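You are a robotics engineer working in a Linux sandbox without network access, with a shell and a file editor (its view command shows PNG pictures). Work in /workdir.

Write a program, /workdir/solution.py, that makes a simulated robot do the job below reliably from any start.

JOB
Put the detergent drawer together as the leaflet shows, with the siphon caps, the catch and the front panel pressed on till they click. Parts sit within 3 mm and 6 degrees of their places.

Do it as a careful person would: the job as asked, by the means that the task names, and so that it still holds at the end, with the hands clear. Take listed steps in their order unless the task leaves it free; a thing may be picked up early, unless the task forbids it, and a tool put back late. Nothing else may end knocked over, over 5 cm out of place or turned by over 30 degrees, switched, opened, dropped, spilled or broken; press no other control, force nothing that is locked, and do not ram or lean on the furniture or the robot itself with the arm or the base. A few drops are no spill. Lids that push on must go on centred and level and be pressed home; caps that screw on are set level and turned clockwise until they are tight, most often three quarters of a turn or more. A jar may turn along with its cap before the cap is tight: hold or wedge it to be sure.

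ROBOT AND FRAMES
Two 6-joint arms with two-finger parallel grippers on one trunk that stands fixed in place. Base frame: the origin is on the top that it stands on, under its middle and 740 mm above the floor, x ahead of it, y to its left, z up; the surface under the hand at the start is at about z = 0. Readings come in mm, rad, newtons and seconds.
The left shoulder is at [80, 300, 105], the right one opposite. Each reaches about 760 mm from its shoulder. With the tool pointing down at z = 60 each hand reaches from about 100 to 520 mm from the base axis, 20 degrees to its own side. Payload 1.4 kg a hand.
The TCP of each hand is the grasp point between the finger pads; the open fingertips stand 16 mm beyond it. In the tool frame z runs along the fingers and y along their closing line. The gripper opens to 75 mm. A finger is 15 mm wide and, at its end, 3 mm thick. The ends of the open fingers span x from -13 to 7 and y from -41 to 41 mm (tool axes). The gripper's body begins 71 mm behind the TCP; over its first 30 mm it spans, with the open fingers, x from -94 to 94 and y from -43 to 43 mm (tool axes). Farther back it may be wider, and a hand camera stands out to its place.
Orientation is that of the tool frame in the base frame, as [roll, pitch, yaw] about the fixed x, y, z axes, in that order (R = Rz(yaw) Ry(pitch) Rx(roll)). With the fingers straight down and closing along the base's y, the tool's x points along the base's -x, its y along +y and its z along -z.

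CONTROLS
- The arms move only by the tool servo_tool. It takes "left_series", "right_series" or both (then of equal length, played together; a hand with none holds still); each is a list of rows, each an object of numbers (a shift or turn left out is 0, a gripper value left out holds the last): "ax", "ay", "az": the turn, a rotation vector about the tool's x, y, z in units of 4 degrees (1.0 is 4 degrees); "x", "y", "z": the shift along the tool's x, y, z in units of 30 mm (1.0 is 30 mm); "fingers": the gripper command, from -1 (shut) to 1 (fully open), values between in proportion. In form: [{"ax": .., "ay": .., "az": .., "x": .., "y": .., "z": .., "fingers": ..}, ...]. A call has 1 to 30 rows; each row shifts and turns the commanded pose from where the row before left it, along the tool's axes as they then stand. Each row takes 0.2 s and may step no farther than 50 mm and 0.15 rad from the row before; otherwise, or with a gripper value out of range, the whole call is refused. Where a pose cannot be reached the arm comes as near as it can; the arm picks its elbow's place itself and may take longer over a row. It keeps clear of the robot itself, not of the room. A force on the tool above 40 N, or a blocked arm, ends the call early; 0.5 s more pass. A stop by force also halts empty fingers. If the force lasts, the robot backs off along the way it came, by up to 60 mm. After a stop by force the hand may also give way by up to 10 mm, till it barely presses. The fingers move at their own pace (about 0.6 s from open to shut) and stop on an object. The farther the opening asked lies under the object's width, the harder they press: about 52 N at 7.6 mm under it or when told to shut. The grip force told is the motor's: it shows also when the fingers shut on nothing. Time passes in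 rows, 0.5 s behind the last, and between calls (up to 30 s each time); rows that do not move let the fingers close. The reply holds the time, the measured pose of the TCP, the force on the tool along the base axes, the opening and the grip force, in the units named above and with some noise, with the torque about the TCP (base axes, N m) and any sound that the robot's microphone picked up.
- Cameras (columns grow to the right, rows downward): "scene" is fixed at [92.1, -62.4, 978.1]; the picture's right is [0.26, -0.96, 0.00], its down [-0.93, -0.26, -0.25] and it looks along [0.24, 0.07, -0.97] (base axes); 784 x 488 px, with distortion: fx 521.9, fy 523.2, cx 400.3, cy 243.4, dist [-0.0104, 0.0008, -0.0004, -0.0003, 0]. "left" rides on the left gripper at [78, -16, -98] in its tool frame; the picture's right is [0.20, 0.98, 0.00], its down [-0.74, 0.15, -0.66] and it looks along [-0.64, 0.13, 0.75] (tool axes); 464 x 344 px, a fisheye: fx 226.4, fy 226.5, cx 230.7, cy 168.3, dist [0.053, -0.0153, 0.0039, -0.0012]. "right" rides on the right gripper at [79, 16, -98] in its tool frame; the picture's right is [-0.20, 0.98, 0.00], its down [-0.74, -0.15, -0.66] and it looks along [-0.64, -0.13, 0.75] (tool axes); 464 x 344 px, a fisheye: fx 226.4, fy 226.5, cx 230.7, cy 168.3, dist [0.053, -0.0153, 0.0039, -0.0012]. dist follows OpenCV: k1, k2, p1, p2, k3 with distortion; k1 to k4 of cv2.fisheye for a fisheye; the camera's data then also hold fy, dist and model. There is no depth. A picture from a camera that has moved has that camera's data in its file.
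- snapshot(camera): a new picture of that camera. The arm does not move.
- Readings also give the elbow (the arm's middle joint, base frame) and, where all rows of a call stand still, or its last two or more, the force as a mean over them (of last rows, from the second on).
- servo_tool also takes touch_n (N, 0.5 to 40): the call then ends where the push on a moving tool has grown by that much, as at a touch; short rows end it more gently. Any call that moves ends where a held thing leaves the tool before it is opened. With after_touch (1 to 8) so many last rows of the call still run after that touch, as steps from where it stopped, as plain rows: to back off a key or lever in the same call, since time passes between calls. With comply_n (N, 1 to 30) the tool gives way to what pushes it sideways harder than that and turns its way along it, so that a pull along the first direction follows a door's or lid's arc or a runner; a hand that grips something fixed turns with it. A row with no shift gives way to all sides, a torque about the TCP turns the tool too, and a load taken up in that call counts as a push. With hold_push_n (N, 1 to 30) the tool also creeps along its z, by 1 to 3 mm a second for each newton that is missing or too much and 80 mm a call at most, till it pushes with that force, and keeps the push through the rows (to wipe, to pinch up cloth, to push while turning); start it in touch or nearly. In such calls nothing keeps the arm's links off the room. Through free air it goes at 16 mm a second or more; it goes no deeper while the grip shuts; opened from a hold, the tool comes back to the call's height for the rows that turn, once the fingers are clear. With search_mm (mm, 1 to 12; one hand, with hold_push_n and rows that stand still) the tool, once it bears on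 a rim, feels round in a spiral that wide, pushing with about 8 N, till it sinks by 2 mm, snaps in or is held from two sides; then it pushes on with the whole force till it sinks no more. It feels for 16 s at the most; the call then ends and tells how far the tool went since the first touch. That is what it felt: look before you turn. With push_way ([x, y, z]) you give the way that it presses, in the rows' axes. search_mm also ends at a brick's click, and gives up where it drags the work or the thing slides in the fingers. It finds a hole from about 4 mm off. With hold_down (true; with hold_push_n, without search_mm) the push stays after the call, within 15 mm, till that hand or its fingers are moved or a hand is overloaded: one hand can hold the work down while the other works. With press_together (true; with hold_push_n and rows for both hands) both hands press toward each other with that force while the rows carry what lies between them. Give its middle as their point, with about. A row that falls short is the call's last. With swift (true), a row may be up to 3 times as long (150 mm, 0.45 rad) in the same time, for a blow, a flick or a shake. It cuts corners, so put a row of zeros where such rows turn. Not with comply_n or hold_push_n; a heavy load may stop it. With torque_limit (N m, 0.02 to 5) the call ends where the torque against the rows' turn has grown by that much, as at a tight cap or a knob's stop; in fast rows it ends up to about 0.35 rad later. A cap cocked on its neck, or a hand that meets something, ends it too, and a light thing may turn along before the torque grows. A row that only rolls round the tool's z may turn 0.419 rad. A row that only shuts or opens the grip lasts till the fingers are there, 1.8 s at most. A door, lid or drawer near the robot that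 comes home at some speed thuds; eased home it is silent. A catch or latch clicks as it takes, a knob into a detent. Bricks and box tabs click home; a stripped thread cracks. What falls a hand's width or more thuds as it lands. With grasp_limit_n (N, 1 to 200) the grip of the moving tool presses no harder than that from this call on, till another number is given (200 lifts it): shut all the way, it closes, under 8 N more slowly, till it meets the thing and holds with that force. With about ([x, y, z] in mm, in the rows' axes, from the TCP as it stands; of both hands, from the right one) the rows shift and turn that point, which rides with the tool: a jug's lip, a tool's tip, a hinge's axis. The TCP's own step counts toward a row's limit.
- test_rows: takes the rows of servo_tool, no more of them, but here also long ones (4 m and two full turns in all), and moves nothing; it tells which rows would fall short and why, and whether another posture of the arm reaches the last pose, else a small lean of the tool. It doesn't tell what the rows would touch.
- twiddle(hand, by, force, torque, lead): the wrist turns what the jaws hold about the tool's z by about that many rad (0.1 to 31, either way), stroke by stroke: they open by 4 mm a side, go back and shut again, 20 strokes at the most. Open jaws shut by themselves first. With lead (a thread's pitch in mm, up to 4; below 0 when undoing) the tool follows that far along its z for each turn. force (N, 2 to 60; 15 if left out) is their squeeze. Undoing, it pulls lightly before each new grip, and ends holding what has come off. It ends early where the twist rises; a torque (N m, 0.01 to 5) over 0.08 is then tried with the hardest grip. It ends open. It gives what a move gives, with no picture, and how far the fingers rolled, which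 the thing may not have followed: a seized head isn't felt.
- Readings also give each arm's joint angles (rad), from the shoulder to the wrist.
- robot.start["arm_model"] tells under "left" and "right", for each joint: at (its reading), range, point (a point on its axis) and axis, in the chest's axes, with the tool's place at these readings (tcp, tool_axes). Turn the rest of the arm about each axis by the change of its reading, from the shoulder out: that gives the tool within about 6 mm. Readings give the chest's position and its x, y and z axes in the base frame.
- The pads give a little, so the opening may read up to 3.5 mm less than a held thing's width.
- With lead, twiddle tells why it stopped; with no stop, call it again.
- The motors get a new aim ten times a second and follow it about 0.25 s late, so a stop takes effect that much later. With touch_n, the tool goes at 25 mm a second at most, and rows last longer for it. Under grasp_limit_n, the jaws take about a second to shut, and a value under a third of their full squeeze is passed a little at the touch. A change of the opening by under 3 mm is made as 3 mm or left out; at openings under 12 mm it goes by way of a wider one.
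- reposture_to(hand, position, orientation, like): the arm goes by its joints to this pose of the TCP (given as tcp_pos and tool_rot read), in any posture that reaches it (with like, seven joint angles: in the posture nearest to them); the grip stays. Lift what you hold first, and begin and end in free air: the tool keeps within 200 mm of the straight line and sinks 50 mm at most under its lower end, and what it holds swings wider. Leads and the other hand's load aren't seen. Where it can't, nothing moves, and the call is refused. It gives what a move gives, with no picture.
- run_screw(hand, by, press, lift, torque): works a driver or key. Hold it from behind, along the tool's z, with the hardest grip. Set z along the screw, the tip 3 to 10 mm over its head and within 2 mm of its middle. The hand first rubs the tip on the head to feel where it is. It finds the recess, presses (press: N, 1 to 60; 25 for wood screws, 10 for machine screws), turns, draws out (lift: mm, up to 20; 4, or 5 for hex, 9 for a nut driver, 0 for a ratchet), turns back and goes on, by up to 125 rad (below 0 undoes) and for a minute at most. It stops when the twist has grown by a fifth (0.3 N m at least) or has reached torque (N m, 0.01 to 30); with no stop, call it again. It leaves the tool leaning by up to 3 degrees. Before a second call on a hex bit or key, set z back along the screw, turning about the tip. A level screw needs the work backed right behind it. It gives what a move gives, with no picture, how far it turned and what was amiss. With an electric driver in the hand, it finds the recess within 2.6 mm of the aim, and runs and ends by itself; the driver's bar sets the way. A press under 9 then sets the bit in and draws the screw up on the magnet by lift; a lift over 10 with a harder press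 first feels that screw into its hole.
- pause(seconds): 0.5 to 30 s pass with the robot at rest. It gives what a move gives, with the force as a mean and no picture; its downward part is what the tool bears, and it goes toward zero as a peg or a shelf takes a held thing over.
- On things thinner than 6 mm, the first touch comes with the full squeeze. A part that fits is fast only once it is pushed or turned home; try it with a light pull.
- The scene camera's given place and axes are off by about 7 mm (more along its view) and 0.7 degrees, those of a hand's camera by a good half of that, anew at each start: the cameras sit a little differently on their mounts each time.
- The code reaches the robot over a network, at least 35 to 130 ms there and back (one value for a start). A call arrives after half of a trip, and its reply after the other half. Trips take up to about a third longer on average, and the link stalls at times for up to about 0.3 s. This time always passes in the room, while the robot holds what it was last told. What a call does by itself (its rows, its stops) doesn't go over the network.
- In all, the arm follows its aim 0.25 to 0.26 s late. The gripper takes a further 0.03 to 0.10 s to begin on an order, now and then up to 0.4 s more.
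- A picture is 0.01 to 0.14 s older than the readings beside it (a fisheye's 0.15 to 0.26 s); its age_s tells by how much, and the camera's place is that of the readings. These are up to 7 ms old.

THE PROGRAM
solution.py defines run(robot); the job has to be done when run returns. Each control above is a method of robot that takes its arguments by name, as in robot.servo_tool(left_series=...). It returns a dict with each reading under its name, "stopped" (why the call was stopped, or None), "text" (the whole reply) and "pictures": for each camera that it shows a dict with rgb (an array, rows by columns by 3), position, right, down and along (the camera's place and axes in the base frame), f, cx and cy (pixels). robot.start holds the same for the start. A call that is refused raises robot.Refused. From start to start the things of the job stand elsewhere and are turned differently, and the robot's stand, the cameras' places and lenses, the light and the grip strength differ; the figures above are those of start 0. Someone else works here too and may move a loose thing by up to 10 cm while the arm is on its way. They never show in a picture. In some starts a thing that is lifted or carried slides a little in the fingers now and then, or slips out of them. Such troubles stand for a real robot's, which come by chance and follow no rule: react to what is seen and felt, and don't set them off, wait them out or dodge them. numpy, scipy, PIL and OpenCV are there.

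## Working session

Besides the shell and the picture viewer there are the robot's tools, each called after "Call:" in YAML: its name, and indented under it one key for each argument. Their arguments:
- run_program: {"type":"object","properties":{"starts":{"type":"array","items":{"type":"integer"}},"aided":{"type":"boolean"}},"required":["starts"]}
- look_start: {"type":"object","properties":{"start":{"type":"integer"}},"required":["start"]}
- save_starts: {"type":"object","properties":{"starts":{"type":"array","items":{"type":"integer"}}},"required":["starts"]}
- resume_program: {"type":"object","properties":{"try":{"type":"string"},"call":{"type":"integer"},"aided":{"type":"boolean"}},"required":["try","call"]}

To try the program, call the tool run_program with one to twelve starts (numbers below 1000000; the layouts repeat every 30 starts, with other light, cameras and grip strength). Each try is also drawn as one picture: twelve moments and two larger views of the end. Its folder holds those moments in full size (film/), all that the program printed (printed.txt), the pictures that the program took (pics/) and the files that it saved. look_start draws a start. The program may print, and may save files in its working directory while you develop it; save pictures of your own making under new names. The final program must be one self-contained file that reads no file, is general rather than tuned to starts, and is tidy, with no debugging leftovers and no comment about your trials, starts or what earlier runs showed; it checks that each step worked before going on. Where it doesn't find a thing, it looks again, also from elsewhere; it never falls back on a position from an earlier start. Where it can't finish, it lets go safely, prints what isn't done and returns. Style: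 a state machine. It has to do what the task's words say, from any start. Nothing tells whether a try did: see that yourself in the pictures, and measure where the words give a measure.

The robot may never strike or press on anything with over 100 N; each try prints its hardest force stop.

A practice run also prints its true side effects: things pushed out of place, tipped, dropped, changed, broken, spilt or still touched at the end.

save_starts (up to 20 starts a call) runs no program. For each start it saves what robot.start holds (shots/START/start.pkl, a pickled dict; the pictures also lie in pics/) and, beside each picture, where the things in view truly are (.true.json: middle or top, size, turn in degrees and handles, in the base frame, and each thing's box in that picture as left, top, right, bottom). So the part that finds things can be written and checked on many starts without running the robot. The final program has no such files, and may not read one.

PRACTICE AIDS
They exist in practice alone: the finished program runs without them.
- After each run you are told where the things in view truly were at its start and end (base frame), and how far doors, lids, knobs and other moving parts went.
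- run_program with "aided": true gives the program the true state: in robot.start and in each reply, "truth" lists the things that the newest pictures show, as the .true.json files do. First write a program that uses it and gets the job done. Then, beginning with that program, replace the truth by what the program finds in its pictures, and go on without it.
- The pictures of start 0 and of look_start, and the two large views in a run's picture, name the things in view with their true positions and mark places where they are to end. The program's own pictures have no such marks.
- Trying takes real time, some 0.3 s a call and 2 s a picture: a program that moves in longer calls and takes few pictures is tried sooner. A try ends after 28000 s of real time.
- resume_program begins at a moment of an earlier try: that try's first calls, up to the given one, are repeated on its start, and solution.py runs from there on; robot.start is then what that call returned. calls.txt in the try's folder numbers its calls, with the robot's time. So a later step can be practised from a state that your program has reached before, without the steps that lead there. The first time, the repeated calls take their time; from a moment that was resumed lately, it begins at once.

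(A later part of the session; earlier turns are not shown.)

```bash
cd /workdir; sed -n 301,560p src/f_belief.py
```

```text
        """All that may hide a thing at this pose: shapes, their poses and margins."""
        shapes = [s for arm in self.arms for s in arm.screens(0.3 if thing.parent is arm.tool else 1.5)]
        for other in self.things.values():
            if other.rides_on(thing):
                shapes.append((other.kind.shape, place @ inv(thing.world()) @ other.world(), 0.3))
            elif other.known and other is not thing:
                shapes.append((other.kind.shape, other.world(), 0.3 if thing.rides_on(other) else 0.8))
        return shapes

    def sight(self, thing, T, cov):
        camera = self.camera.world()
        up = unit([0, -0.88, 0.47]) if thing.kind is LEAFLET else (camera @ T)[2, :3] * (thing.kind is not PANEL or not thing.held())
        screens = [(shape, inv(camera) @ place, margin) for shape, place, margin in self.screens(thing, camera @ T)]
        return Sighting(self.view, thing.kind.shape, thing.kind.colour, T, cov, up, screens)

    def sight_at(self, thing, place, perched):
        """Fits a thing from a guess at its place in the room."""
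        kind, guess = thing.kind, inv(self.camera.world()) @ place
        slopes = adjoint(inv(guess)) @ self.camera.motion()
        loose = on_table(place, kind, 20, 4) if kind is LEAFLET else on_table(place, kind, 2 + 0.05 * kind.shape.radius, 6, perched)
        return self.sight(thing, guess, loose + slopes @ self.belief.cov @ slopes.T * (0.05 if self.steady() else 0.5))

    def fuse(self, sighting, frame, camera, shape, suspect):
        """Takes a sighting into the filter. If it is far off, the suspect has slid; without one it is left out."""
        T, slopes = frame.within(camera)
        damping = np.linalg.inv(np.eye(6) + sighting.information @ misjudgement(shape, T) * (0.2 if frame is self.guise else 1))
        information = damping @ sighting.information
        pull = damping @ (sighting.pull + sighting.information @ offset(inv(T) @ sighting.pose))
        if shape is CAP.shape:
            information[5] = information[:, 5] = pull[5] = 0
        expected = information + information @ slopes @ self.belief.cov @ slopes.T @ information
        surprise = pull @ np.linalg.solve(expected + 1e-6 * np.diag(np.diag(expected)) + 1e-9 * np.eye(6), pull)
        if surprise > 30 and suspect:
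            move = offset(inv(T) @ sighting.pose)
            degrees = np.linalg.norm(move[3:]) / DEG * (suspect.kind.shape is shape)
            suspect.unsettle(max(np.linalg.norm(move[:3]), 3), max(degrees, 100 / suspect.kind.shape.radius))
        elif surprise > 60:
            return False
        self.belief.update(slopes, information, pull)
        return True

    def adopt(self, thing, sighting, perched=False):
        """Takes a thing to be where a sighting has it."""
        thing.lay(self.camera.world() @ sighting.pose, 60, 20, perched)
        self.fuse(sighting, thing, self.camera, thing.kind.shape, thing)
        thing.score, thing.look = sighting.score, self.looks

    def see_fingers(self, arm):
        T, slopes = arm.tool.within(arm.camera)
        shape = finger_ends(OPEN + 1.3)
        sighting = Sighting(self.view, shape, DARK, T, slopes @ self.belief.cov @ slopes.T + spread(0.3, 0.01), -EZ)
        if sighting.score > 0.4:
            self.fuse(sighting, arm.tool, arm.camera, shape, None)

    def follow(self, thing):
        """Fits a thing near where it is thought to be; false if the picture should show it there but doesn't."""
        own = thing.held() and thing.parent is self.camera.parent
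        frame, shape = self.guise if own else thing, thing.kind.shape
        T, slopes = frame.within(self.camera)
        distance = np.linalg.norm(apply(T, shape.middle))
        if self.seen(thing) or shape.radius / distance * self.view.focal[0] < 7:
            return True
        cov = slopes @ self.belief.cov @ slopes.T
        if thing is not self.drawer and not thing.held() and not self.steady():
            return True
        sighting = self.sight(thing, T, cov * 1.5 + spread(0.2, 0.2))
        if sighting.length < 40 or sighting.seen < 0.2:
            return True
        if thing is self.drawer:
            doubtful, slide, better = 0.8, thing.slide(10, 3), sighting.score + 0.08
        else:
            doubtful = 0 if thing.fitted or not (thing.parent or thing.handled) else 0.42 if own else 0.7 if thing.parent else 0.8
            slide, better = thing.slide(max(shape.radius / 12, 4), 6), max(sighting.score + 0.12, 0.58)
        if sighting.score < doubtful:
            wider = self.sight(thing, T, cov * 1.5 + spread(0.2, 0.2) + slide)
            sighting = wider if wider.score > better and wider.seen > 0.6 * sighting.seen else sighting
        squarish = thing.kind in (BASKET, BLEACH) and not thing.parent
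        if squarish and sighting.score < 0.78 and sighting.seen > 0.5 and self.mistaken(thing, sighting):
            return True
        thing.score = sighting.score
        if thing.fitted:
            suspect = self.drawer if sighting.score > 0.7 else None
        else:
            suspect = thing if sighting.score > 0.58 or not thing.handled else None
        needed = 0.7 if own and thing.kind is PANEL else passing(thing.kind)
        if sighting.score > needed and self.fuse(sighting, frame, self.camera, shape, suspect):
            thing.look = self.looks
            thing.confirmed |= self.camera is not self.overhead
        return self.seen(thing) or sighting.seen < (0.3 if thing is self.drawer else 0.4)

    def mistaken(self, thing, sighting):
        """Tries a nearly square thing a quarter turn from a sighting; true if it fits clearly better like that."""
        turned = self.sight(thing, sighting.pose @ pose(about(EZ, 90)), spread(4, 2))
        better = turned.score > max(sighting.score + 0.1, 0.65)
        if better:
            self.adopt(thing, turned, thing.perched())
        return better

    def trail(self, thing):
        """Looks for a thing by its edges alone, farther and farther round the place where it was."""
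        T, slopes = thing.within(self.camera)
        cov = slopes @ self.belief.cov @ slopes.T + on_table(thing.world(), thing.kind, 10, 3)
        best = None
        for shift in sorted(grid(range(-100, 101, 25), range(-100, 101, 25), [0]), key=np.linalg.norm)[1:61]:
            sighting = self.sight(thing, T @ pose(None, shift), cov)
            if sighting.seen > 0.25 and sighting.score > (best.score if best else max(0.55, thing.score + 0.2)):
                best = sighting
                if best.score > 0.7:
                    break
        if best:
            self.adopt(thing, best)

    def face(self, panel):
        """Tells the panel's front from its back by its dark recess; false if the picture leaves that open."""
        T, slopes = panel.within(self.camera)
        facing = T if inv(T)[1, 3] < 0 else T @ ABOUT_FACE
        dark = recess(self.view, facing)
        place = facing if dark > 0.2 else facing @ ABOUT_FACE
        cov = slopes @ self.belief.cov @ slopes.T + spread([5, 2, 0.3], [0.2, 0.2, 1])
        best = max((self.sight(panel, place @ pose(None, x * EX), cov) for x in (0, -12, 12, -24, 24)), key=lambda fit: fit.support)
        blank = dark < 0.14 and self.seen(panel) and best.seen > 0.85 and unit(inv(facing)[:3, 3])[1] < -0.45
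        told = best.score > 0.5 and (dark > 0.25 or blank)
        if told:
            self.adopt(panel, best, panel.perched())
        return told

    def uncovered(self, thing):
        """The pixels in which a thing may be sought: not the robot's, the leaflet's, or those of its like."""
        view, camera = self.view, self.camera.world()
        uv = np.stack(np.meshgrid(*[np.arange(1.5, n, 4) for n in view.light.shape[::-1]]), -1)
        rays = view.rays(uv).reshape(-1, 3) @ camera[:3, :3].T
        ends = camera[:3, 3] + rays * (camera[2, 3] / np.maximum(-rays[:, 2], 0.05))[:, None]
        free = np.ones(len(ends), bool)
        covers = [s for arm in self.arms for s in arm.screens(3)]
        covers += [(t.kind.shape.hull, t.world(), 8 if t.kind is LEAFLET else 3) for t in self.known(thing)
                   if (t.kind.colour == thing.kind.colour or t.kind is LEAFLET) and not t.rides_on(thing)]
        for shape, T, margin in covers:
            free &= ~shape.hides(apply(inv(T), camera[:3, 3]), apply(inv(T), ends), margin)
        free = cv2.resize(free.reshape(uv.shape[:2]).astype(np.float32), view.light.shape[::-1]) > 0.5
        if thing.kind.colour in (BROWN, None):
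            free &= cv2.dilate(view.share(BLUE), np.ones((3, 3), np.uint8)) < 0.5
        return (free * view.usable).astype(np.float32)

    def ground(self, uv, height):
        """Where the rays through pixels meet a level."""
        camera = self.camera.world()
        rays = self.view.rays(uv) @ camera[:3, :3].T
        return camera[:3, 3] + rays * ((camera[2, 3] - height) / np.maximum(-rays[..., 2], 0.05))[..., None]

    def seeds(self, kind, share):
        """Places on the table where the picture has much of a colour."""
        if kind is LEAFLET:
            return grid(range(430, 680, 60), range(-420, 321, 60), [0])
        rows, columns = np.nonzero(cv2.erode((share > 0.5).astype(np.uint8), np.ones((3, 3), np.uint8)))
        places = self.ground(np.c_[columns, rows], kind.shape.middle[2]) * [1, 1, 0]
        front, side = (560, 560) if kind is DRAWER else (680, 760)
        places = places[(places[:, 0] > -20) & (places[:, 0] < front) & (np.abs(places[:, 1]) < side)]
        seeds = []
        while len(places) > 8 and len(seeds) < 12:
            near = np.linalg.norm(places[::len(places) // 100 + 1, None, :2] - places[:, :2], axis=2) < kind.shape.radius * 0.8
            seeds.append(places[near[near.sum(1).argmax()]].mean(0))
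            places = places[np.linalg.norm(places - seeds[-1], axis=1) > kind.shape.radius * 0.8]
        return seeds

    def perches(self, kind, seeds):
        """Places in, on and against the drawer and the stand that the camera could take for these on the table."""
        eye = self.camera.world()[:3, 3] - kind.shape.middle[2] * EZ
        levels = grid([self.drawer], (FLOOR, RIM / 2, RIM)) + grid([self.stand], (10, 21))
        places = [(under, seed + (eye - seed) * level / eye[2]) for seed in seeds for under, level in levels if under.known]
        return [p for under, p in places if under.kind.shape.hull.distance(apply(inv(under.world()), p)) < 15]

    def propped(self, thing, T):
        """Whether a thing at this pose has another one to lean on."""
        return any(t.kind.shape.hull.distance(apply(inv(t.world()) @ T, thing.kind.surface)).min() < 10 for t in self.known(thing))

    def guesses(self, thing, share, free):
        """Poses at which a thing's silhouette suits the picture, the best first, each with the number of its way to lie."""
        kind, view, back = thing.kind, self.view, inv(self.camera.world())
        found, seeds = [], self.seeds(kind, share * free)
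        if thing.handled and kind is not PANEL:
            seeds += self.perches(kind, seeds)
        for seed, (number, rest) in itertools.product(seeds, enumerate(kind.ways if thing.handled else kind.ways[:kind.usual])):
            upright = abs(rest[2, 2]) > 0.9
            period = 15 if kind is CAP and upright else 180 if upright and len(kind.turns) > 1 else 360
            for yaw in (-97, -90, -83) if kind is LEAFLET else range(0, period, 15):
                T = pose(about(EZ, yaw), seed) @ rest
                middle = apply(T, kind.shape.middle)
                local = apply(back, middle)
                size = kind.shape.radius / np.linalg.norm(local) * view.focal[0]
                if 7 < size < 260 and local[2] > 0.3 * np.linalg.norm(local):
                    score, shift = contrast(view, kind, back @ T, share, free, int(min(size * 0.6, 14 if kind is LEAFLET else 40)))
                    T = shifted(T, self.ground(view.project(local) + shift, middle[2]) - middle)
                    if score > 0.3 and (number < len(kind.rests) or self.propped(thing, T)):
                        found.append((score, T, number))
        best = []
        for score, T, number in sorted(found, key=lambda f: -f[0])[:60 + 100 * thing.handled]:
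            same = (n == number and apart(kind, T, other) < min(0.6 * kind.shape.radius, 18 + 100 * (kind.colour is None))
                    for _, other, n in best)
            if len(best) < 8 + 8 * thing.handled and (not best or score > 0.7 * best[0][0]) and not any(same):
                best.append((score, T, number))
        return best

    def seek_in_stand(self, gate, share, free):
        """Looks for the gate all along its stand's slot; true if it is there."""
        (T, slopes), best = self.stand.within(self.camera), None
        for x in sorted(range(-56, 57, 8), key=abs):
            place = shifted(SLOT, x * EX)
            moves = adjoint(inv(place)) @ slopes
            play = spread([4, 1.5, 0.3 + abs(x) / 30], [4, 0.3 + abs(x) / 8, 1.5])
            sighting = self.sight(gate, T @ place, moves @ self.belief.cov @ moves.T + play)
            if sighting.seen > 0.25 and sighting.score > (best[0].score + 0.03 if best else 0.55):
                if contrast(self.view, GATE, sighting.pose, share, free, 0)[0] > 0.4:
                    best = sighting, place, play
        if best:
            gate.put(self.stand, *best[1:])
            self.fuse(best[0], gate, self.camera, GATE.shape, gate)
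            gate.known, gate.oriented, gate.score, gate.look = True, True, best[0].score, self.looks
        return bool(best)

    def seek(self, thing):
        """Looks for a thing anywhere in the picture. The gate begins in its stand, and is not to be taken for a cap."""
        kind = thing.kind
        if kind is CAP and not (self.gate.known or self.gate.handled):
            return
        share, free = self.view.share(kind.colour), self.uncovered(thing)
        if kind is GATE and (self.stand.known and self.seek_in_stand(thing, share, free) or not (thing.confirmed or thing.handled)):
            return
        results = []
        for score, T, number in self.guesses(thing, share, free):
            perched = number >= len(kind.rests) or T[2, 3] > kind.rests[number][2, 3] + 1
            sighting = self.sight_at(thing, T, perched)
            score = contrast(self.view, kind, sighting.pose, share, free, 0)[0]
            if sighting.score > passing(kind) and sighting.seen > 0.5 and score > (0.3 if kind in (DRAWER, LEAFLET) else 0.55):
                merit = sighting.score + score - 0.12 * (number >= kind.usual) - 0.06 * perched
                results.append((merit, sighting, perched))
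                if kind is DRAWER and sighting.score > 0.7:
                    break
        if results:
            before, oriented = thing.world(), thing.known and thing.oriented
            self.adopt(thing, *max(results, key=lambda result: result[0])[1:])
            thing.turn_over(nearest_turn(kind, thing.world(), before))
            unmoved = apart(kind, before, thing.world()) < 8
            thing.oriented |= oriented and unmoved
            thing.confirmed = thing.confirmed and unmoved or kind is LEAFLET
        elif thing.known and kind is not LEAFLET:
            thing.known = thing.confirmed and contrast(self.view, kind, thing.within(self.camera)[0], share, free, 3)[0] > 0.25
```

```bash
cd /workdir; cat src/g_plan.py
```

```text
# ---------------------------------------------------------------- planning

TALLEST = 72.0
SWEEP, SWEEP_STROKE = 30.0, 60.0
FIXTURES = Shape([drum(0, 58, 40, 58), drum(0, 32, 900, 32)]
                 + [s for y in (-300, 300) for s in (box(10, 110, y - 50, y + 50, 0, 140), box(20, 100, y - 105, y + 105, 0, 12))], 500)
AROUND_LEAFLET = Shape([Solid([(x, y, z) for x in (-222, 222) for y, z in ((-8, 0), (136, 272), (150, 272), (200, 0))])], 500)
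ANY_LEAFLET = Shape([Solid([(x, y, z) for y in (-560, 520) for x, z in ((440, 0), (580, 270), (820, 270), (820, 0))])], 500)


class Room:
    """Height map of all that stands on the table, and the place that the other arm takes."""

    CORNER, SIZE = np.array([-260, -920]), np.array([1200, 1840])

    def __init__(self, world, without=None):
        self.world, self.maps = world, {}
        self.heights = np.zeros(self.SIZE, np.uint16)
        shapes = [(FIXTURES, np.eye(4))] + [(ANY_LEAFLET, np.eye(4))] * (not world.things["leaflet"].known)
        shapes += [(AROUND_LEAFLET if t.kind is LEAFLET else t.kind.shape, t.world()) for t in world.known(without) if not t.held()]
        for shape, T in shapes:
            for solid in shape.solids:
                self.add(solid, T)

    def add(self, solid, T):
        corners = apply(T, solid.corners)[:, :2] - self.CORNER
        low, high = (np.clip(c, 0, self.SIZE).astype(int) for c in (corners.min(0) - 1, corners.max(0) + 2))
        x, y = (np.arange(low[k], high[k], dtype=np.float32) + self.CORNER[k] + 0.5 for k in range(2))
        top, bottom = np.full((len(x), len(y)), 999, np.float32), np.full((len(x), len(y)), -99, np.float32)
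        for a, b, c, d in (solid.planes @ inv(T)).astype(np.float32):
            level = (0.3 - d - a * x[:, None] - b * y) / (c if abs(c) > 1e-4 else 1e-4)
            top, bottom = (np.minimum(top, level), bottom) if c > -1e-4 else (top, np.maximum(bottom, level))
        patch = self.heights[low[0]:high[0], low[1]:high[1]]
        patch[:] = np.maximum(patch, np.where(top > bottom, top, 0).clip(0, 999))

    def gap(self, points, radius, floor=0):
        """For each set of points, its least height above all that is within the radius."""
        cell = 1 if radius < 8 else 4
        if radius not in self.maps:
            heights = self.heights if cell == 1 else cv2.dilate(self.heights, np.ones((4, 4), np.uint8), anchor=(0, 0))[::4, ::4]
            size = 2 * (radius // cell) + 1
            self.maps[radius] = cv2.dilate(heights, cv2.getStructuringElement(cv2.MORPH_ELLIPSE, (size, size)))
        index = np.clip((points[..., :2] - self.CORNER) // cell, 0, self.SIZE // cell - 1).astype(int)
        return (points[..., 2] - np.maximum(self.maps[radius][index[..., 0], index[..., 1]], floor)).min(-1)

    def near_gap(self, arm, q, width, load=None):
        """Above zero where postures leave the few mm that slow and watched moves need."""
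        T = arm.tool_at(q)
        gaps = [self.gap(apply_each(T, tip_points(width)), 2) - 1.8, self.gap(apply_each(T, body_points(arm.hand, width)), 8) - 6,
                self.gap(arm_balls(arm.hand, q + arm.error())[..., 3:, :], 48) - BALL - 4]
        return np.min(gaps + ([] if load is None else [self.gap(apply_each(T, load), 2) - 1]), axis=0)

    def far_gap(self, arm, q, width, load=None):
        """Above zero where postures leave room for brisk moves, even if loose things have been shifted."""
        points = np.vstack([tip_points(width)[::4], body_points(arm.hand, width)] + ([] if load is None else [load]))
        return np.minimum(self.gap(apply_each(arm.tool_at(q), points), 20, TALLEST) - 14,
                          self.gap(arm_balls(arm.hand, q + arm.error())[..., 3:, :], 60, TALLEST) - BALL - 14)

    def robot_gaps(self, arm, q, margin):
        """Above zero where postures keep the hand off its own arm, the wrist in front, and the arm off the other one."""
        hand, balls = self.cloud(arm, q)
        gaps = [np.linalg.norm(hand[:, ::3, None] - balls[:, None, :9], axis=-1).min((1, 2)) - BALL - 12, own_gap(arm.hand, q) + 2,
                ((chain(arm.hand, q)[1][3] - foot(arm.hand)) * rolls(2, -SIDE[arm.hand] * q[:, 0])[..., 0]).sum(1) - 50]
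        for points, radius in zip(self.cloud(arm.other, arm.other.q[None]), (5, BALL)):
            tree = cKDTree(points[0])
            gaps.append(np.minimum(tree.query(hand[:, ::3])[0].min(1), tree.query(balls)[0].min(1) - BALL) - radius - margin)
        return np.transpose(gaps)

    def cloud(self, arm, q):
        points = [tip_points(OPEN)[::12], body_points(arm.hand, OPEN)] + [p for p in [self.world.load(arm)] if p is not None]
        return apply_each(arm.tool_at(q), np.vstack(points)), arm_balls(arm.hand, q + arm.error())


@functools.lru_cache(None)
def grasps(kind):
    """The ways to grip a kind of thing: tool poses in its frame, widths, and what speaks against each."""
    pad = np.array([(x, 0, z) for x, z in grid(np.arange(-19.5, 6, 1.5), np.arange(-7.25, 16, 1.5)) if x > -19 + 0.85 * z])
    found = []
    for axis, width, points, handicap in kind.pinches:
        closing = np.eye(3)[axis]
        hand = np.vstack([tip_points(round(width + 2)), body_points("left", round(width + 2)), body_points("right", 0)[-30:]])
        for point, side, angle in grid(points, (1, -1) if len(kind.turns) == 1 else (1,), np.arange(0, 360, 7.5 if kind is GATE else 15)):
            along = about(closing, angle) @ (-EZ if axis < 2 else EX)
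            R = np.array([np.cross(side * closing, along), side * closing, along]).T
            G = pose(R, point - R @ PAD)
            touched = [pad[kind.shape.distance(apply(G, pad + s * (width / 2 - 1.2) * EY)) < 0] for s in (-1, 1)]
            area = min(len(t) for t in touched) * 1.5 ** 2
            gap = min(kind.shape.distance(apply(G, hand)).min(), gripper(round(width + 2)).distance(apply(inv(G), kind.shape.point)).min())
            if area > 25 and gap > 0.3:
                aside = np.linalg.norm((apply(G, np.vstack(touched).mean(0)) - kind.shape.middle)[:2] * (1 - closing[:2]))
                found.append((G, round(width), handicap + 80 / min(area, 250) + 0.05 * min(aside, 40)))
    return tuple(np.array(column) for column in zip(*found))


def catches(kind, grasp, opening, up, margin):
    """Whether the open hand would catch on a thing on its way straight up from a grasp, or down to it."""
    return gripper(int(opening)).hides(-1e4 * up @ grasp[:3, :3], apply(inv(grasp), kind.shape.point[::2]), margin).any()


class Station:
    """A place where an arm takes or leaves a thing, coming straight down by the stroke."""

    def __init__(self, arm, grasp, width, cost, place, stroke):
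        self.arm, self.grasp, self.width, self.place, self.stroke, self.cost = arm, grasp, width, place, stroke, cost


def station_costs(room, arm, tools, widths, strokes):
    """What speaks against each tool pose as the lower end of a stroke; endless if it can't be done."""
    cost = np.full(len(tools), np.inf)
    i = np.flatnonzero(tools[:, 2, 2] < -0.15)
    low = arm.joints_for(tools[i])
    high = arm.joints_for(tools[i] + np.multiply.outer(strokes[i], pose(None, EZ) - np.eye(4)))
    slack = np.minimum(leeway(low), leeway(high))
    reached = (slack > 0.04) & (np.abs(high - low).max(1) < 1)
    i, low, high, slack = i[reached], low[reached], high[reached], slack[reached]
    for width in np.unique(widths[i]):
        k = np.flatnonzero(widths[i] == width)
        k = k[room.near_gap(arm, low[k], width + 8) > 0]
        own = np.minimum(own_gap(arm.hand, low[k]), own_gap(arm.hand, high[k]))
        k, own = k[own > 0], own[own > 0]
        T = tools[i[k]]
        tips = [room.gap(apply_each(T, tip_points(w)), r) for w, r in ((width + 8, 2), (min(width + 14, OPEN), 4))]
        body = room.gap(apply_each(T, body_points(arm.hand, width + 8)), 16)
        view = T[:, 2, :3] @ arm.camera.pose[:3, 2]
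        cost[i[k]] = (2 * (1 + T[:, 2, 2]) + (1 + view) + 25 * np.maximum(0.25 - slack[k], 0) ** 2 * 2 + 2 * np.maximum(0.9 - low[k, 2], 0)
                      + 0.3 * np.clip(4.5 - tips[0], 0, 3) + 0.1 * np.clip(3 - tips[1], 0, 5) + 0.08 * np.clip(16 - body, 0, 10)
                      + 0.06 * np.maximum(20 - own, 0) + 3 * np.maximum(low[k, 2] - 2.4, 0)
                      + sum(weight * np.exp(-((low[k] - q) ** 2).sum(1) / 0.3 ** 2) for q, weight in arm.shunned))
    return cost


def over_turns(room, arm, kind, places, poses, widths, stroke=None):
    """For places and grasps: the least cost among the thing's turns, the pose that has it, and the strokes."""
    turned = np.asarray(places)[:, None] @ np.array(kind.turns)
    tools = turned[:, None] @ poses[None, :, None]
    top = apply_each(turned[:, 0], kind.shape.hull.corners)[..., 2].max(-1)[:, None, None]
    lowest = apply_each(tools, FINGER_END[:2])[..., 2].min(-1)
    lowest = np.minimum(lowest - top, room.gap(apply_each(tools, tip_points(30)[::16]), 12))
    strokes = np.maximum(9 - lowest, 20) if stroke is None else np.full(tools.shape[:3], stroke)
    costs = station_costs(room, arm, tools.reshape(-1, 4, 4), np.broadcast_to(widths[:, None], strokes.shape).ravel(), strokes.ravel())
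    costs, ups = costs.reshape(strokes.shape), turned[..., 2, :3].round(2)
    for up in np.unique(ups.reshape(-1, 3), axis=0):
        facing = (ups == up).all(-1)
        for k in np.flatnonzero((np.isfinite(costs) & facing[:, None]).any((0, 2))):
            if catches(kind, poses[k], widths[k] + 8, up, 1.5):
                costs[:, k][facing] += np.inf if catches(kind, poses[k], widths[k] + 8, up, 0.2) else 0.5
    best = costs.argmin(2)
    return costs.min(2), turned[np.arange(len(turned))[:, None], best], np.take_along_axis(strokes, best[..., None], 2)[..., 0]


def off_the_table(kind, rest):
    """Zero for the grasps that can be had when a thing rests on the table like this, else endless."""
    poses, widths, _ = grasps(kind)
    turned = rest @ np.array(kind.turns)
    tools = turned[None] @ poses[:, None]
    lowest = np.minimum(apply_each(tools, tip_points(8))[..., 2].min(-1) - 2, apply_each(tools, body_points("left", 8))[..., 2].min(-1) - 6)
    above = (lowest > 0) & (tools[..., 2, 2] < -0.3)
    free = [any(not catches(kind, G, width + 8, T[2, :3], 0.2) for T in turned[i]) for G, width, i in zip(poses, widths, above)]
    return np.where(free, 0, np.inf)


def best_of_each_way(costs, poses):
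    """The cheapest grasp of each direction."""
    order = np.argsort(costs)[:np.isfinite(costs).sum()]
    return order[np.unique(poses[order, :3, :3].round(2).reshape(-1, 9) + 0.0, axis=0, return_index=True)[1]]


def free_places(room, thing, rest, home, rng):
    """Some poses in which a thing can be set down well apart from all others, with the detours to them.

    A place where it would topple onto something counts as farther away.
    """
    kind = thing.kind
    period = 360 // len(kind.turns) if rest[2, 2] > 0.9 else 360
    turned = np.array([pose(about(EZ, yaw)) @ rest for yaw in range(0, period, 15)])
    places = np.vstack([pose(None, (x, y, 0)) @ turned for x, y in grid(range(180, 461, 40), range(-520, 521, 40))])
    places = places[room.gap(apply_each(places, kind.surface), 32) > -0.5]
    detours = sum(np.linalg.norm(places[:, :2, 3] - end[:2], axis=1) for end in (thing.middle(), home[:3, 3]))
    detours += 600 * (room.gap(apply_each(places, kind.surface), round(apply(rest, kind.surface)[:, 2].max())) < -0.5)
    near = np.argsort(detours + 800 * rng.random(len(places)))[:40 if period == 15 else 200]
    return places[near], detours[near]


def plan_move(world, thing, home, stroke, rng):
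    """A station to take a thing at, one to leave it at, and whether that is its home or a place for a new grip."""
    kind, room = thing.kind, Room(world, thing)
    poses, widths, flaws = grasps(kind)
    takes = [over_turns(room, arm, kind, [thing.world()], poses, widths, stroke if thing.parent else None) for arm in world.arms]
    fits = [over_turns(room, arm, kind, [home], poses, widths, stroke) for arm in world.arms]
    take, fit = (np.array([result[0][0] for result in results]) for results in (takes, fits))
    fit += 3 * (poses[:, 2, 2] > -np.cos(35 * DEG))
    onward, stop = 1.5 * (fit + flaws), np.full(take.shape, -1)
    if (take + onward).min() > (99 if kind is GATE and thing.parent else 7):
        up, rest = thing.world()[2, 2], nearest_rest(kind, thing.world())
        rests = kind.rests[:1] if up > 0.9 else kind.rests if up < -0.9 or kind is SOFTENER else [kind.rests[0], rest]
        places, detours = (np.concatenate(c) for c in zip(*[free_places(room, thing, rest, home, rng) for rest in rests]))
        bare = [off_the_table(kind, rest) for rest in rests]
        roles = [*take] + [role + b for role in (*take, *fit, *bare) for b in bare]
        chosen = np.unique(np.concatenate([best_of_each_way(role + flaws, poses) for role in roles]))
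        leaves = [over_turns(room, arm, kind, places, poses[chosen], widths[chosen]) for arm in world.arms]
        between = np.array([result[0] for result in leaves])
        for _ in range(3):
            from_place = (between + onward[:, None, chosen]).min((0, 2)) + 2 + detours / 1000
            via = between + flaws[chosen] + from_place[:, None]
            stop[:, chosen] = np.where(via.min(1) < onward[:, chosen], via.argmin(1), stop[:, chosen])
            onward[:, chosen] = np.minimum(via.min(1), onward[:, chosen])
    a, k = np.unravel_index((take + onward).argmin(), take.shape)
    if not np.isfinite(take[a, k] + onward[a, k]):
        return None
    last = stop[a, k] < 0
    ends = [(takes[a], (0, k)), (fits[a], (0, k)) if last else (leaves[a], (stop[a, k], np.searchsorted(chosen, k)))]
    return [Station(world.arms[a], poses[k], widths[k], *(column[i] for column in result)) for result, i in ends] + [last]


def plan_set_down(world, arm, thing, grasp, width, rng):
    """A station at which an arm can stand or lay on the table what it holds with this grasp, or None."""
    kind, room = thing.kind, Room(world)
    rests = [kind.rests[0], nearest_rest(kind, thing.world())]
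    places, detours = (np.concatenate(c) for c in zip(*[free_places(room, thing, rest, thing.world(), rng) for rest in rests]))
    costs, turned, strokes = (column[:, 0] for column in over_turns(room, arm, kind, places, grasp[None], np.array([width])))
    i = (costs + detours / 500).argmin()
    return Station(arm, grasp, width, costs[i], turned[i], strokes[i]) if np.isfinite(costs[i]) else None


def pointing_down():
    """Tool poses in which the lowest point of the shut fingers lies at the origin."""
    turns = [about(EZ, yaw) @ about(EY, 180 + tilt) for yaw, tilt in grid(range(0, 360, 15), range(-40, 41, 10))]
    return np.array([pose(R, R @ (5 * np.sign(R[2, 0].round(2)) * EX - FINGER_END[:2].mean(0))) for R in turns])


def shut_costs(room, tools, stroke):
    """For each arm, what speaks against bringing its shut fingers down to each tool pose."""
    return np.array([station_costs(room, arm, tools, np.full(len(tools), -4), np.full(len(tools), stroke)) for arm in room.world.arms])


def plan_push(world, thing):
    """The arm that can best push on a thing's top with shut fingers, its tool's pose on the thing, and its point of touch."""
    top = np.r_[thing.kind.shape.middle[:2], thing.kind.shape.high[2]]
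    poses = shifted(pointing_down(), top)
    costs = shut_costs(Room(world, thing), thing.world() @ poses, 20) + 6 * (1 + poses[:, 2, 2])
    a, k = np.unravel_index(costs.argmin(), costs.shape)
    return (world.arms[a], poses[k], apply(inv(poses[k]), top)) if np.isfinite(costs[a, k]) else None


def plan_sweep(world, thing, rng):
    """The arm that can best rake a thing into the open with shut fingers, its tool's first pose beside it, and its way."""
    count, crowded, cleared = 12000, Room(world), Room(world, thing)
    points, ways = apply(thing.world(), thing.kind.surface), rolls(2, rng.uniform(0, 2 * np.pi, count))[..., 0]
    touches = (rng.choice(points, count) + thing.middle()) / 2
    touches[:, 2] = points[:, 2].min() + min(np.ptp(points[:, 2]) / 4, 9)
    paths = np.linspace(touches - rng.uniform(12, 60, (count, 1)) * ways, touches + SWEEP * ways, 6, axis=1)
    moved = points + SWEEP * ways[:, None]
    i = np.flatnonzero((crowded.gap(paths[:, :1], 7) > 0) & (cleared.gap(paths, 7) > 0) & (cleared.gap(moved, 0) > -3))[:1000].repeat(6)
    crowding = sum((cleared.gap(moved[i, :, None] * [1, 1, 0], radius) < -FLOOR).mean(1) for radius in (7, 16, 24, 40))
    tools = rng.choice(pointing_down(), (len(i), 1)).repeat(6, 1)
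    tools[..., :3, 3] += paths[i]
    costs = shut_costs(crowded, tools[:, 0], SWEEP_STROKE) + sum(shut_costs(cleared, tools[:, k], 20) for k in range(1, 6)) / 5
    costs += 8 * crowding + np.abs(moved[i, :, 0].mean(1) - 320) / 20
    if not np.isfinite(costs).any():
        return None
    a, k = np.unravel_index(costs.argmin(), costs.shape)
    return world.arms[a], inv(thing.world()) @ tools[k, 0], paths[i[k], -1] - paths[i[k], 0]


def raised(q, angle):
    return q - angle * np.eye(6)[1]


def ladder(room, arm, T, width):
    """Postures that lead up from a tool pose, straight as far as the arm can, until there is room for brisk moves."""
    steps, straight = [arm.joints_for(T)], True
    for height in (4, *range(12, 150, 12)):
        q = arm.joints_for(shifted(T, height * EZ))
        straight = straight and leeway(q) > 0.04
        steps.append(q if straight else raised(steps[-1], 0.03))
        if room.far_gap(arm, steps[-1], width, room.world.load(arm)) > 0:
            break
    return steps


def route(room, arm, goal, width, rng):
    """Joint angles that lead from the arm's posture to the goal, or None."""
    load, start = room.world.load(arm), arm.q
    ends = arm.tool_at(np.array([start, goal]))[:, :3, 3]
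    allowed = min(room.near_gap(arm, np.array([start, goal]), width, load).min() - 1, 0)
    cramped = np.minimum(room.robot_gaps(arm, start[None], 40) - 4, 0)

    def free(a, b):
        q = np.linspace(a, b, int(np.abs(b - a) @ [25, 25, 20, 14, 10, 7]) + 3)[1:]
        close = np.linalg.norm(arm.tool_at(q)[:, None, :2, 3] - ends[:, :2], axis=2).min(1) < 35
        gaps = np.where(close, room.near_gap(arm, q, width, load) - allowed, room.far_gap(arm, q, width, load))
        return (gaps > 0).all() and (room.robot_gaps(arm, q, 40 * (not close.all())) > cramped).all()

    lifts = [[raised(end, a) for a in (0, 0.1, 0.2, 0.35, 0.55) if leeway(raised(end, a)) > 0.02] for end in (start, goal)]
    ups, downs = ([q for q in lifted if free(end, q)] or [end] for lifted, end in zip(lifts, (start, goal)))
    for a, b in sorted(grid(ups, downs), key=lambda pair: -pair[0][1] - pair[1][1]):
        if free(a, b):
            return [a, b, goal]
    a, b = ups[-1], downs[-1]
    for i in range(60):
        share = rng.uniform(0.2, 1, 6) * [0, 1, 1, 1, 1, 0.5]
        first, second = (np.clip(q + share * (PARKED - q) + rng.normal(size=6) * i / 200, LOWEST + 0.1, HIGHEST - 0.1) for q in (a, b))
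        if free(a, first) and free(first, second) and free(second, b):
            return [a, first, second, b, goal]
    return None


def viewpoints(room, arm, points, distances, rng, judge):
    """Postures from which an arm's camera sees these points, the best first; judge rates the ways of looking."""
    count, target = 5000, points.mean(0)
    rays = unit(rng.normal(size=(count, 3)))
    rays[:, 2] = -np.abs(rays[:, 2])
    distance = rng.uniform(*distances, count)
    across = unit(np.cross(rays, rng.normal(size=(count, 3))))
    aside = Rotation.from_euler("xy", np.c_[rng.uniform(-26, -16, count), rng.uniform(-22, 22, count)], degrees=True)
    cameras = np.tile(np.eye(4), (count, 1, 1))
    cameras[:, :3, :3] = np.stack([across, np.cross(rays, across), rays], -1) @ aside.as_matrix()
    cameras[:, :3, 3] = target - rays * distance[:, None]
    q = arm.joints_for(cameras @ inv(arm.camera.pose))
    costs = judge(rays) + distance / 200 + 0.1 * np.abs(q - arm.q).max(1)
    i = np.flatnonzero(leeway(q) > 0.15)
    i = i[room.far_gap(arm, q[i], OPEN) > 0]
    i = i[np.argsort(costs[i])]
    i = i[(room.robot_gaps(arm, q[i], 60) > 0).all(1)][:30]
    screens = arm.other.screens(3) + [(t.kind.shape, t.world(), -0.3) for t in room.world.known()]
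    for k in i:
        hidden = np.any([shape.hides(apply(inv(T), cameras[k, :3, 3]), apply(inv(T), points), margin)
                         for shape, T, margin in screens], axis=0)
        costs[k] += 5 * hidden.mean()
    return [(costs[k], q[k]) for k in i[np.argsort(costs[i])][:4]]
```

```bash
cd /workdir; sed -n 1,330p src/h_job.py
```

```text
# ---------------------------------------------------------------- the job

class Step:
    """A part, what it goes into, its place there, how high above that it first may bump, and over what way it may."""

    def __init__(self, part, host, home, entry, clicks=False, throat=0):
        self.part, self.host, self.home, self.clicks = part, host, pose(None, home), clicks
        self.entry, self.inside = entry, entry - throat


STEPS = [Step("panel", "drawer", (0, -120.8, 0), RIM, True),
         Step("catch", "drawer", (36.45, 92.2, 34), RIM - 34, True),
         Step("gate", "drawer", (-29.5, 65.3, FLOOR), RIM - FLOOR),
         Step("basket", "drawer", (-29.5, -76.5, FLOOR), RIM - FLOOR),
         Step("bleach cup", "drawer", (36.5, 26.7, FLOOR), RIM - FLOOR),
         Step("softener cup", "drawer", (36.5, -61.5, FLOOR), RIM - FLOOR),
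         Step("first cap", "bleach cup", (0, 0, 4.5), 41.5, True, 13.5),
         Step("second cap", "softener cup", (0, 0, 4.5), 41.5, True, 13.5)]

OVER_OWN_SIDE = np.array([-0.70, -0.25, 1.95, 1.2, 0.7, 1.8])
OVER_MIDDLE = np.array([0.63, 0, 1.4, 1.3, 1.32, 1.45])
ASIDE = PARKED - 0.6 * np.eye(6)[0]
HOVER = 4.0
SPARE = 14.0  # mm that a loose part may slide down its seat alone where the hand can't go all the way
PRESS_IN_GRIP, PRESS_WITH_TIPS, PRESS_LIGHTLY = 26, 35, 12  # N
MOST_PLANS, MOST_TAPS, MOST_PUSHES, MOST_HALTS = 20, 12, 2, 30

# The way of the panel's lower hook: outward, backward and upward from its place, the panel's tilt and its swing. It comes
# down beside the drawer's plate, nudges that from the front, slips in behind it, and takes the drawer along till both fit.
HOOKING = [(12, -4, RIM + HOVER, 8, 0), (12, -4, 33, 8, 0), (12, 2, 33, 8, 0), (1.5, 5, 33, 8, 0), (-7, 9, 33, 8, 2),
           (-9.5, 11, 35, 0, 2.8), (-9.5, 11, 22, 0, 2.8)]


class Job:
    """The state machine: each state is a method that returns the next one."""

    def __init__(self, robot):
        self.world, self.rng = World(robot), np.random.default_rng(0)
        self.steps, self.undone = list(STEPS), []
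        self.step = self.part = self.host = self.arm = self.helper = self.halted = self.interrupted = self.berth = None
        self.plans = self.taps = self.pushes = self.halts = 0

    def run(self):
        state = self.survey
        while state and self.halts < MOST_HALTS + 10:
            try:
                state = state()
            except Exception as trouble:
                print("halted:", trouble)
                self.halted = trouble.arm if isinstance(trouble, Halted) else self.arm or self.world.arms[0]
                self.interrupted, self.halts = state, self.halts + 1
                state = self.recover if self.halts < MOST_HALTS else self.abandon
        for name in self.undone + [step.part for step in self.steps]:
            print("not done:", name)

    # -- moves that the states share

    def travel(self, arm, goal, width=None):
        """Takes an arm to a posture, over all that is in the way; false if there is no way."""
        if not arm.aim_known:
            arm.reset_aim()
        path = route(Room(self.world), arm, goal, OPEN if self.world.load(arm) is None else round(arm.width), self.rng)
        if path is not None:
            arm.follow(path, width, 6)
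        return path is not None

    def park(self, arm):
        """Takes an arm out of the way; true if it has moved."""
        return np.abs(arm.q - ASIDE).max() > 0.1 and self.travel(arm, ASIDE, 0)

    def go_over(self, tool, width):
        """Takes the working hand high above a tool pose; false if there is no way."""
        arm, held = self.arm, self.part.held()
        self.park(arm.other)
        return self.travel(arm, ladder(Room(self.world), arm, tool, width)[-1], None if held else width)

    def descend(self, tool, width):
        """Comes down briskly from high above a tool pose."""
        above = ladder(Room(self.world), self.arm, tool, width)
        self.arm.follow(above[::-2] + above[:1], None if self.part.held() else width, 1)

    def rise(self, arm):
        arm.follow(ladder(Room(self.world), arm, arm.tool.world(), round(arm.width))[1:])

    def shun(self, tool, weight=3):
        """Makes later plans keep away from the posture for a tool pose."""
        self.arm.shunned.append((self.arm.joints_for(tool), weight))

    def view(self, arms, points, distances=(200, 300), judge=lambda rays: rays[:, 2]):
        """Brings the camera of one of these arms to see the points; returns that arm, or None."""
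        room = Room(self.world)
        views = [(cost, q, arm) for arm in arms for cost, q in viewpoints(room, arm, points, distances, self.rng, judge)]
        viewer = next((arm for _, q, arm in sorted(views, key=lambda view: view[0]) if self.travel(arm, q, 0)), None)
        if viewer is None and len(arms) > 1 and any([self.park(arm) for arm in arms]):
            return self.view(arms, points, distances, judge)
        return viewer

    def look_closely(self, thing):
        self.world.look(self.view(self.world.arms, apply(thing.world(), thing.kind.surface)))

    def around(self, point):
        return [t for t in self.world.things.values() if t is self.part or np.linalg.norm((t.middle() - point)[:2]) < 150 + t.kind.shape.radius]

    def come_down(self, goal, height, watched, tolerance, helper=None):
        """Brings the tool to this height over its goal, looking and correcting; false if the goal moves or is missed."""
        arm, first = self.arm, goal()
        run_up = arm.run_up(shifted(first, height * EZ))
        for extra in (2.5 * (arm.gain > 0.7), 0, 0, 0):
            arm.approach(arm.joints_for(shifted(goal(), (height + extra) * EZ)), run_up)
            for camera in (arm, helper) if helper else (arm,):
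                self.world.look(camera, watched)
            if not self.part.known or np.linalg.norm(goal()[:3, 3] - first[:3, 3]) > 12 or self.part.held() and not self.holds():
                return False
            if self.beside(goal()) < tolerance:
                return True
        return self.beside(goal()) < 3

    def beside(self, goal):
        """How far the fingertips, or the foot of what they hold, are from being straight over their goal."""
        corners = self.part.kind.shape.hull.corners
        points = apply(self.part.pose, corners[corners[:, 2] < 1]) if self.part.held() else tip_points(20)[::8]
        return np.linalg.norm((apply(self.arm.tool.world(), points) - apply(goal, points))[:, :2], axis=1).max()

    def glide(self, start, end, pace):
        """Moves the tool along the line between two poses, by so many mm a row."""
        move = offset(inv(start) @ end)
        shares = np.linspace(0, 1, int(np.linalg.norm(move * [1, 1, 1, 120, 120, 120]) / pace) + 2)[1:]
        self.arm.glide(self.arm.joints_for(np.array([start @ nudge(move * share) for share in shares])))

    def sink(self, goal, height, pace):
        """Lowers the tool to this height over its goal; returns the height that it gets to."""
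        self.glide(shifted(goal, self.height_over(goal) * EZ), shifted(goal, height * EZ), pace)
        return self.height_over(goal)

    def height_over(self, goal):
        return apply(self.arm.tool.world(), PAD)[2] - apply(goal, PAD)[2]

    def bear_down(self, point, most):
        """Pushes straight down with this point of the tool, harder and harder up to so many newtons, until it clicks."""
        arm = self.arm
        rest, tool = arm.aim, arm.tool.world()
        per_newton = arm.bending(point, -tool[2, :3]) + 0.1 * (arm.joints_for(shifted(tool, -EZ)) - arm.q)
        force = 0
        while force < most and not arm.clicked:
            force, before = min(max(force + 4.5, 8), most), force
            arm.play([rest + f * per_newton for f in ((before + force) / 2, force)])
        arm.play([rest + f * per_newton for f in np.linspace(force, 0, 4)[1:]])

    def opening(self, tool):
        """The widest useful opening that fits at a tool pose, or None."""
        room, q, place = Room(self.world, self.part), self.arm.joints_for(tool), self.part.world()
        gaps = {width: room.near_gap(self.arm, q, width) for width in np.minimum(self.width + np.array([20, 14, 10, 7]), OPEN)
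                if width < self.width + 8 or not catches(self.part.kind, inv(place) @ tool, width, place[2, :3], 1.5)}
        return next((width for width, gap in gaps.items() if gap > min(max(gaps.values()) - 0.1, 0) and gap > -2), None)

    def holds(self):
        return self.arm.width > max(self.width - 5.5, 0.8)

    def place(self):
        """Where the part is to be left."""
        return self.host.world() @ self.seat if self.final else self.leave.place

    def tool_at_part(self):
        return self.part.world() @ self.grasp

    def tool_at_place(self):
        return self.place() @ inv(self.part.pose)

    def tool_hooking(self, outward, backward, upward, tilt, swing):
        """The tool's pose for a point on the way of the panel's lower hook."""
        hook = pose(None, (72 * self.side, 0, 0))
        moved = pose(about(EZ, -swing * self.side) @ about(EY, tilt * self.side), (outward * self.side, backward, upward))
        return self.place() @ hook @ moved @ inv(hook) @ inv(self.part.pose)

    def room_at(self, tool):
        """Above zero if the arm can have this tool pose with what it holds."""
        arm, q = self.arm, self.arm.joints_for(tool)
        return min(100 * leeway(q), Room(self.world).near_gap(arm, q, round(arm.width)) + 3, own_gap(arm.hand, q) + 3)

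    def can_leave(self):
        """Whether the arm can leave the part at its place. On the table, the planned tool pose serves if need be."""
        if not self.final and self.room_at(self.tool_at_place()) <= 0:
            place = self.leave.place @ self.leave.grasp @ self.part.pose
            self.leave.place = shifted(place, max(-apply(place, self.part.kind.surface)[:, 2].min(), 0) * EZ)
            self.leave.grasp = inv(self.part.pose)
        return self.room_at(shifted(self.tool_at_place(), self.spare * self.final * EZ)) > 0

    def misfit(self):
        """How far the part is beside and above its seat, and by how many degrees it is turned."""
        error = offset(inv(self.host.world() @ self.seat) @ self.part.world())
        return np.linalg.norm(error[:2]), error[2], np.linalg.norm(error[3:5] if self.part.kind is CAP else error[3:]) / DEG

    def drop_into_seat(self):
        """Takes the part to be in its seat, anywhere between its last height and the bottom."""
        half = max(self.misfit()[1], 0) / 2 * (not self.arm.clicked)
        self.part.put(self.host, shifted(self.seat, half * EZ), spread([1.5, 1.5, 1.5 + half], 2))
        self.part.look = 0

    # -- the states

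    def survey(self):
        """Looks over the table from both hands and from above."""
        world = self.world
        for arm in world.arms:
            arm.follow([raised(arm.q, arm.q[1] + 0.25), OVER_OWN_SIDE], 0)
        for camera in (None, *world.arms):
            world.look(camera)
        for arm in world.arms:
            arm.follow([OVER_MIDDLE])
            world.look(arm)
            arm.follow([ASIDE])
        world.look()
        return self.search

    def search(self):
        """Looks from elsewhere for what is missing, and from close by at what has been seen only once."""
        world = self.world
        wanted = [self.part] if self.part else list(world.things.values())
        spots = np.array(grid((420, 160), (-150, 150, -450, 450), [20])) + self.rng.normal(size=(8, 3)) * [30, 30, 0]
        if self.part:
            spots = np.vstack([self.part.middle() * [1, 1, 0] + 20 * EZ] * 2 + [spots])
            spots = spots[np.argsort(np.linalg.norm(spots - spots[0], axis=1))]
            for arm in world.arms:
                self.park(arm)
            world.look()
        for spot in spots:
            for thing in wanted:
                if thing.known and not thing.confirmed:
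                    self.look_closely(thing)
                    thing.known = world.seen(thing)
            if all(thing.known and thing.confirmed for thing in wanted):
                break
            world.look(self.view(world.arms, spot[None], (280, 380)))
        return self.plan if self.part else self.next_step

    def next_step(self):
        if not self.steps:
            return self.finish
        self.step, self.plans = self.steps[0], 0
        self.part, self.host = self.world.things[self.step.part], self.world.things[self.step.host]
        for arm in self.world.arms:
            arm.shunned = []
        return self.plan if self.host.known and (self.host.fitted or self.host is self.world.drawer) else self.give_up

    def give_up(self):
        self.undone.append(self.steps.pop(0).part)
        return self.next_step

    def plan(self):
        """Chooses the arm and the grip, and whether the part has to be set down for a new grip."""
        part = self.part
        if part.known and not part.oriented:
            return self.find_ribs if part.kind is CATCH else self.find_front
        self.plans += 1 if part.known else 3
        if self.plans > MOST_PLANS:
            return self.give_up
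        if not part.known:
            return self.search
        for self.spare in (0,) if self.step.clicks else (0, SPARE):
            home = shifted(self.step.home, self.spare * EZ)
            plan = plan_move(self.world, part, self.host.world() @ home, self.host.kind.shape.high[2] - home[2, 3] + 12, self.rng)
            if plan:
                break
        else:
            return self.inspect if part.parent or self.plans % 2 else self.sweep
        self.take, self.leave, self.final = plan
        self.arm, self.grasp, self.width = self.take.arm, self.take.grasp, self.take.width
        self.seat, self.helper = shifted(inv(self.host.world()) @ self.leave.place, -self.spare * EZ), None
        self.taps = self.pushes = 0
        part.turn_over(inv(part.world()) @ self.take.place)
        return self.reach

    def inspect(self):
        """Has a closer look at the part and at what stands round it."""
        self.look_closely(self.part)
        return self.plan

    def sweep(self):
        """Rakes a part that is too hemmed in for a grip out into the open."""
        world, part = self.world, self.part
        plan = plan_sweep(world, part, self.rng)
        if plan is None:
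            return self.inspect
        self.arm, self.grasp, way = plan
        goal = self.tool_at_part
        if self.go_over(goal(), 0):
            self.descend(shifted(goal(), (SWEEP_STROKE + 6) * EZ), 0)
            if self.come_down(goal, SWEEP_STROKE, [part], 2) and self.sink(goal(), 0, 5) < 5:
                self.glide(goal(), shifted(goal(), way - 2 * EZ), 4)
                part.lay(shifted(part.world(), SWEEP * unit(way)), 8, 15, part.perched())
                part.handled = True
            self.rise(self.arm)
        return self.inspect

    def find_ribs(self):
        """Finds out which end of the catch has the ribs."""
        world, part = self.world, self.part
        middle = pose(None, part.kind.shape.middle)
        ways = [middle @ pose(about(EX, angle)) @ inv(middle) for angle in (0, 90, 180, 270)]
        scores, rays_used = np.zeros(4), np.zeros((1, 3))
        for _ in range(4):
            T = part.world()
            lying, along = abs(T[2, 0]) > 0.9, T[:3, 1] if abs(T[2, 1]) < 0.7 else T[:3, 2]
            arm = self.view(world.arms, apply(T, part.kind.surface), (150, 240), lambda rays: (rays @ rays_used.T > 0.985).sum(1)
                            + (5 * rays[:, 2] if lying else 4 * np.abs(rays[:, 2] + 0.65) - 2 * np.abs(rays @ along)))
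            world.look(arm, [part])
            if not part.known:
                return self.plan
            if apart(part.kind, T, part.world()) > 12:
                scores[:] = 0
            if arm and world.seen(part):
                rays_used = np.vstack([rays_used, unit(part.middle() - arm.camera.world()[:3, 3])])
                scores = np.maximum(scores, [ribbing(world.view, part.within(arm.camera)[0] @ way) for way in ways])
            if scores.max() > max(0.8, 2 * np.sort(scores)[-2]):
                break
        else:
            scores += [0.8 * ((part.world() @ way)[2, 2] < -0.9) for way in ways]
        if scores.argmax():
            part.lay(part.world() @ ways[scores.argmax()], 1.5, 2, part.perched())
        part.oriented = True
        return self.plan

    def find_front(self):
        """Finds out which side of the panel is its front."""
        world, part = self.world, self.part
        rays_used = np.zeros((1, 3))
        for _ in range(4):
            T = part.world()
            arm = self.view(world.arms, apply(T, part.kind.surface), (190, 280),
                            lambda rays: (rays @ rays_used.T > 0.9).sum(1) + 3 * np.abs(np.abs(rays @ T[:3, 1]) - 0.7) + np.abs(rays @ T[:3, 0]))
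```

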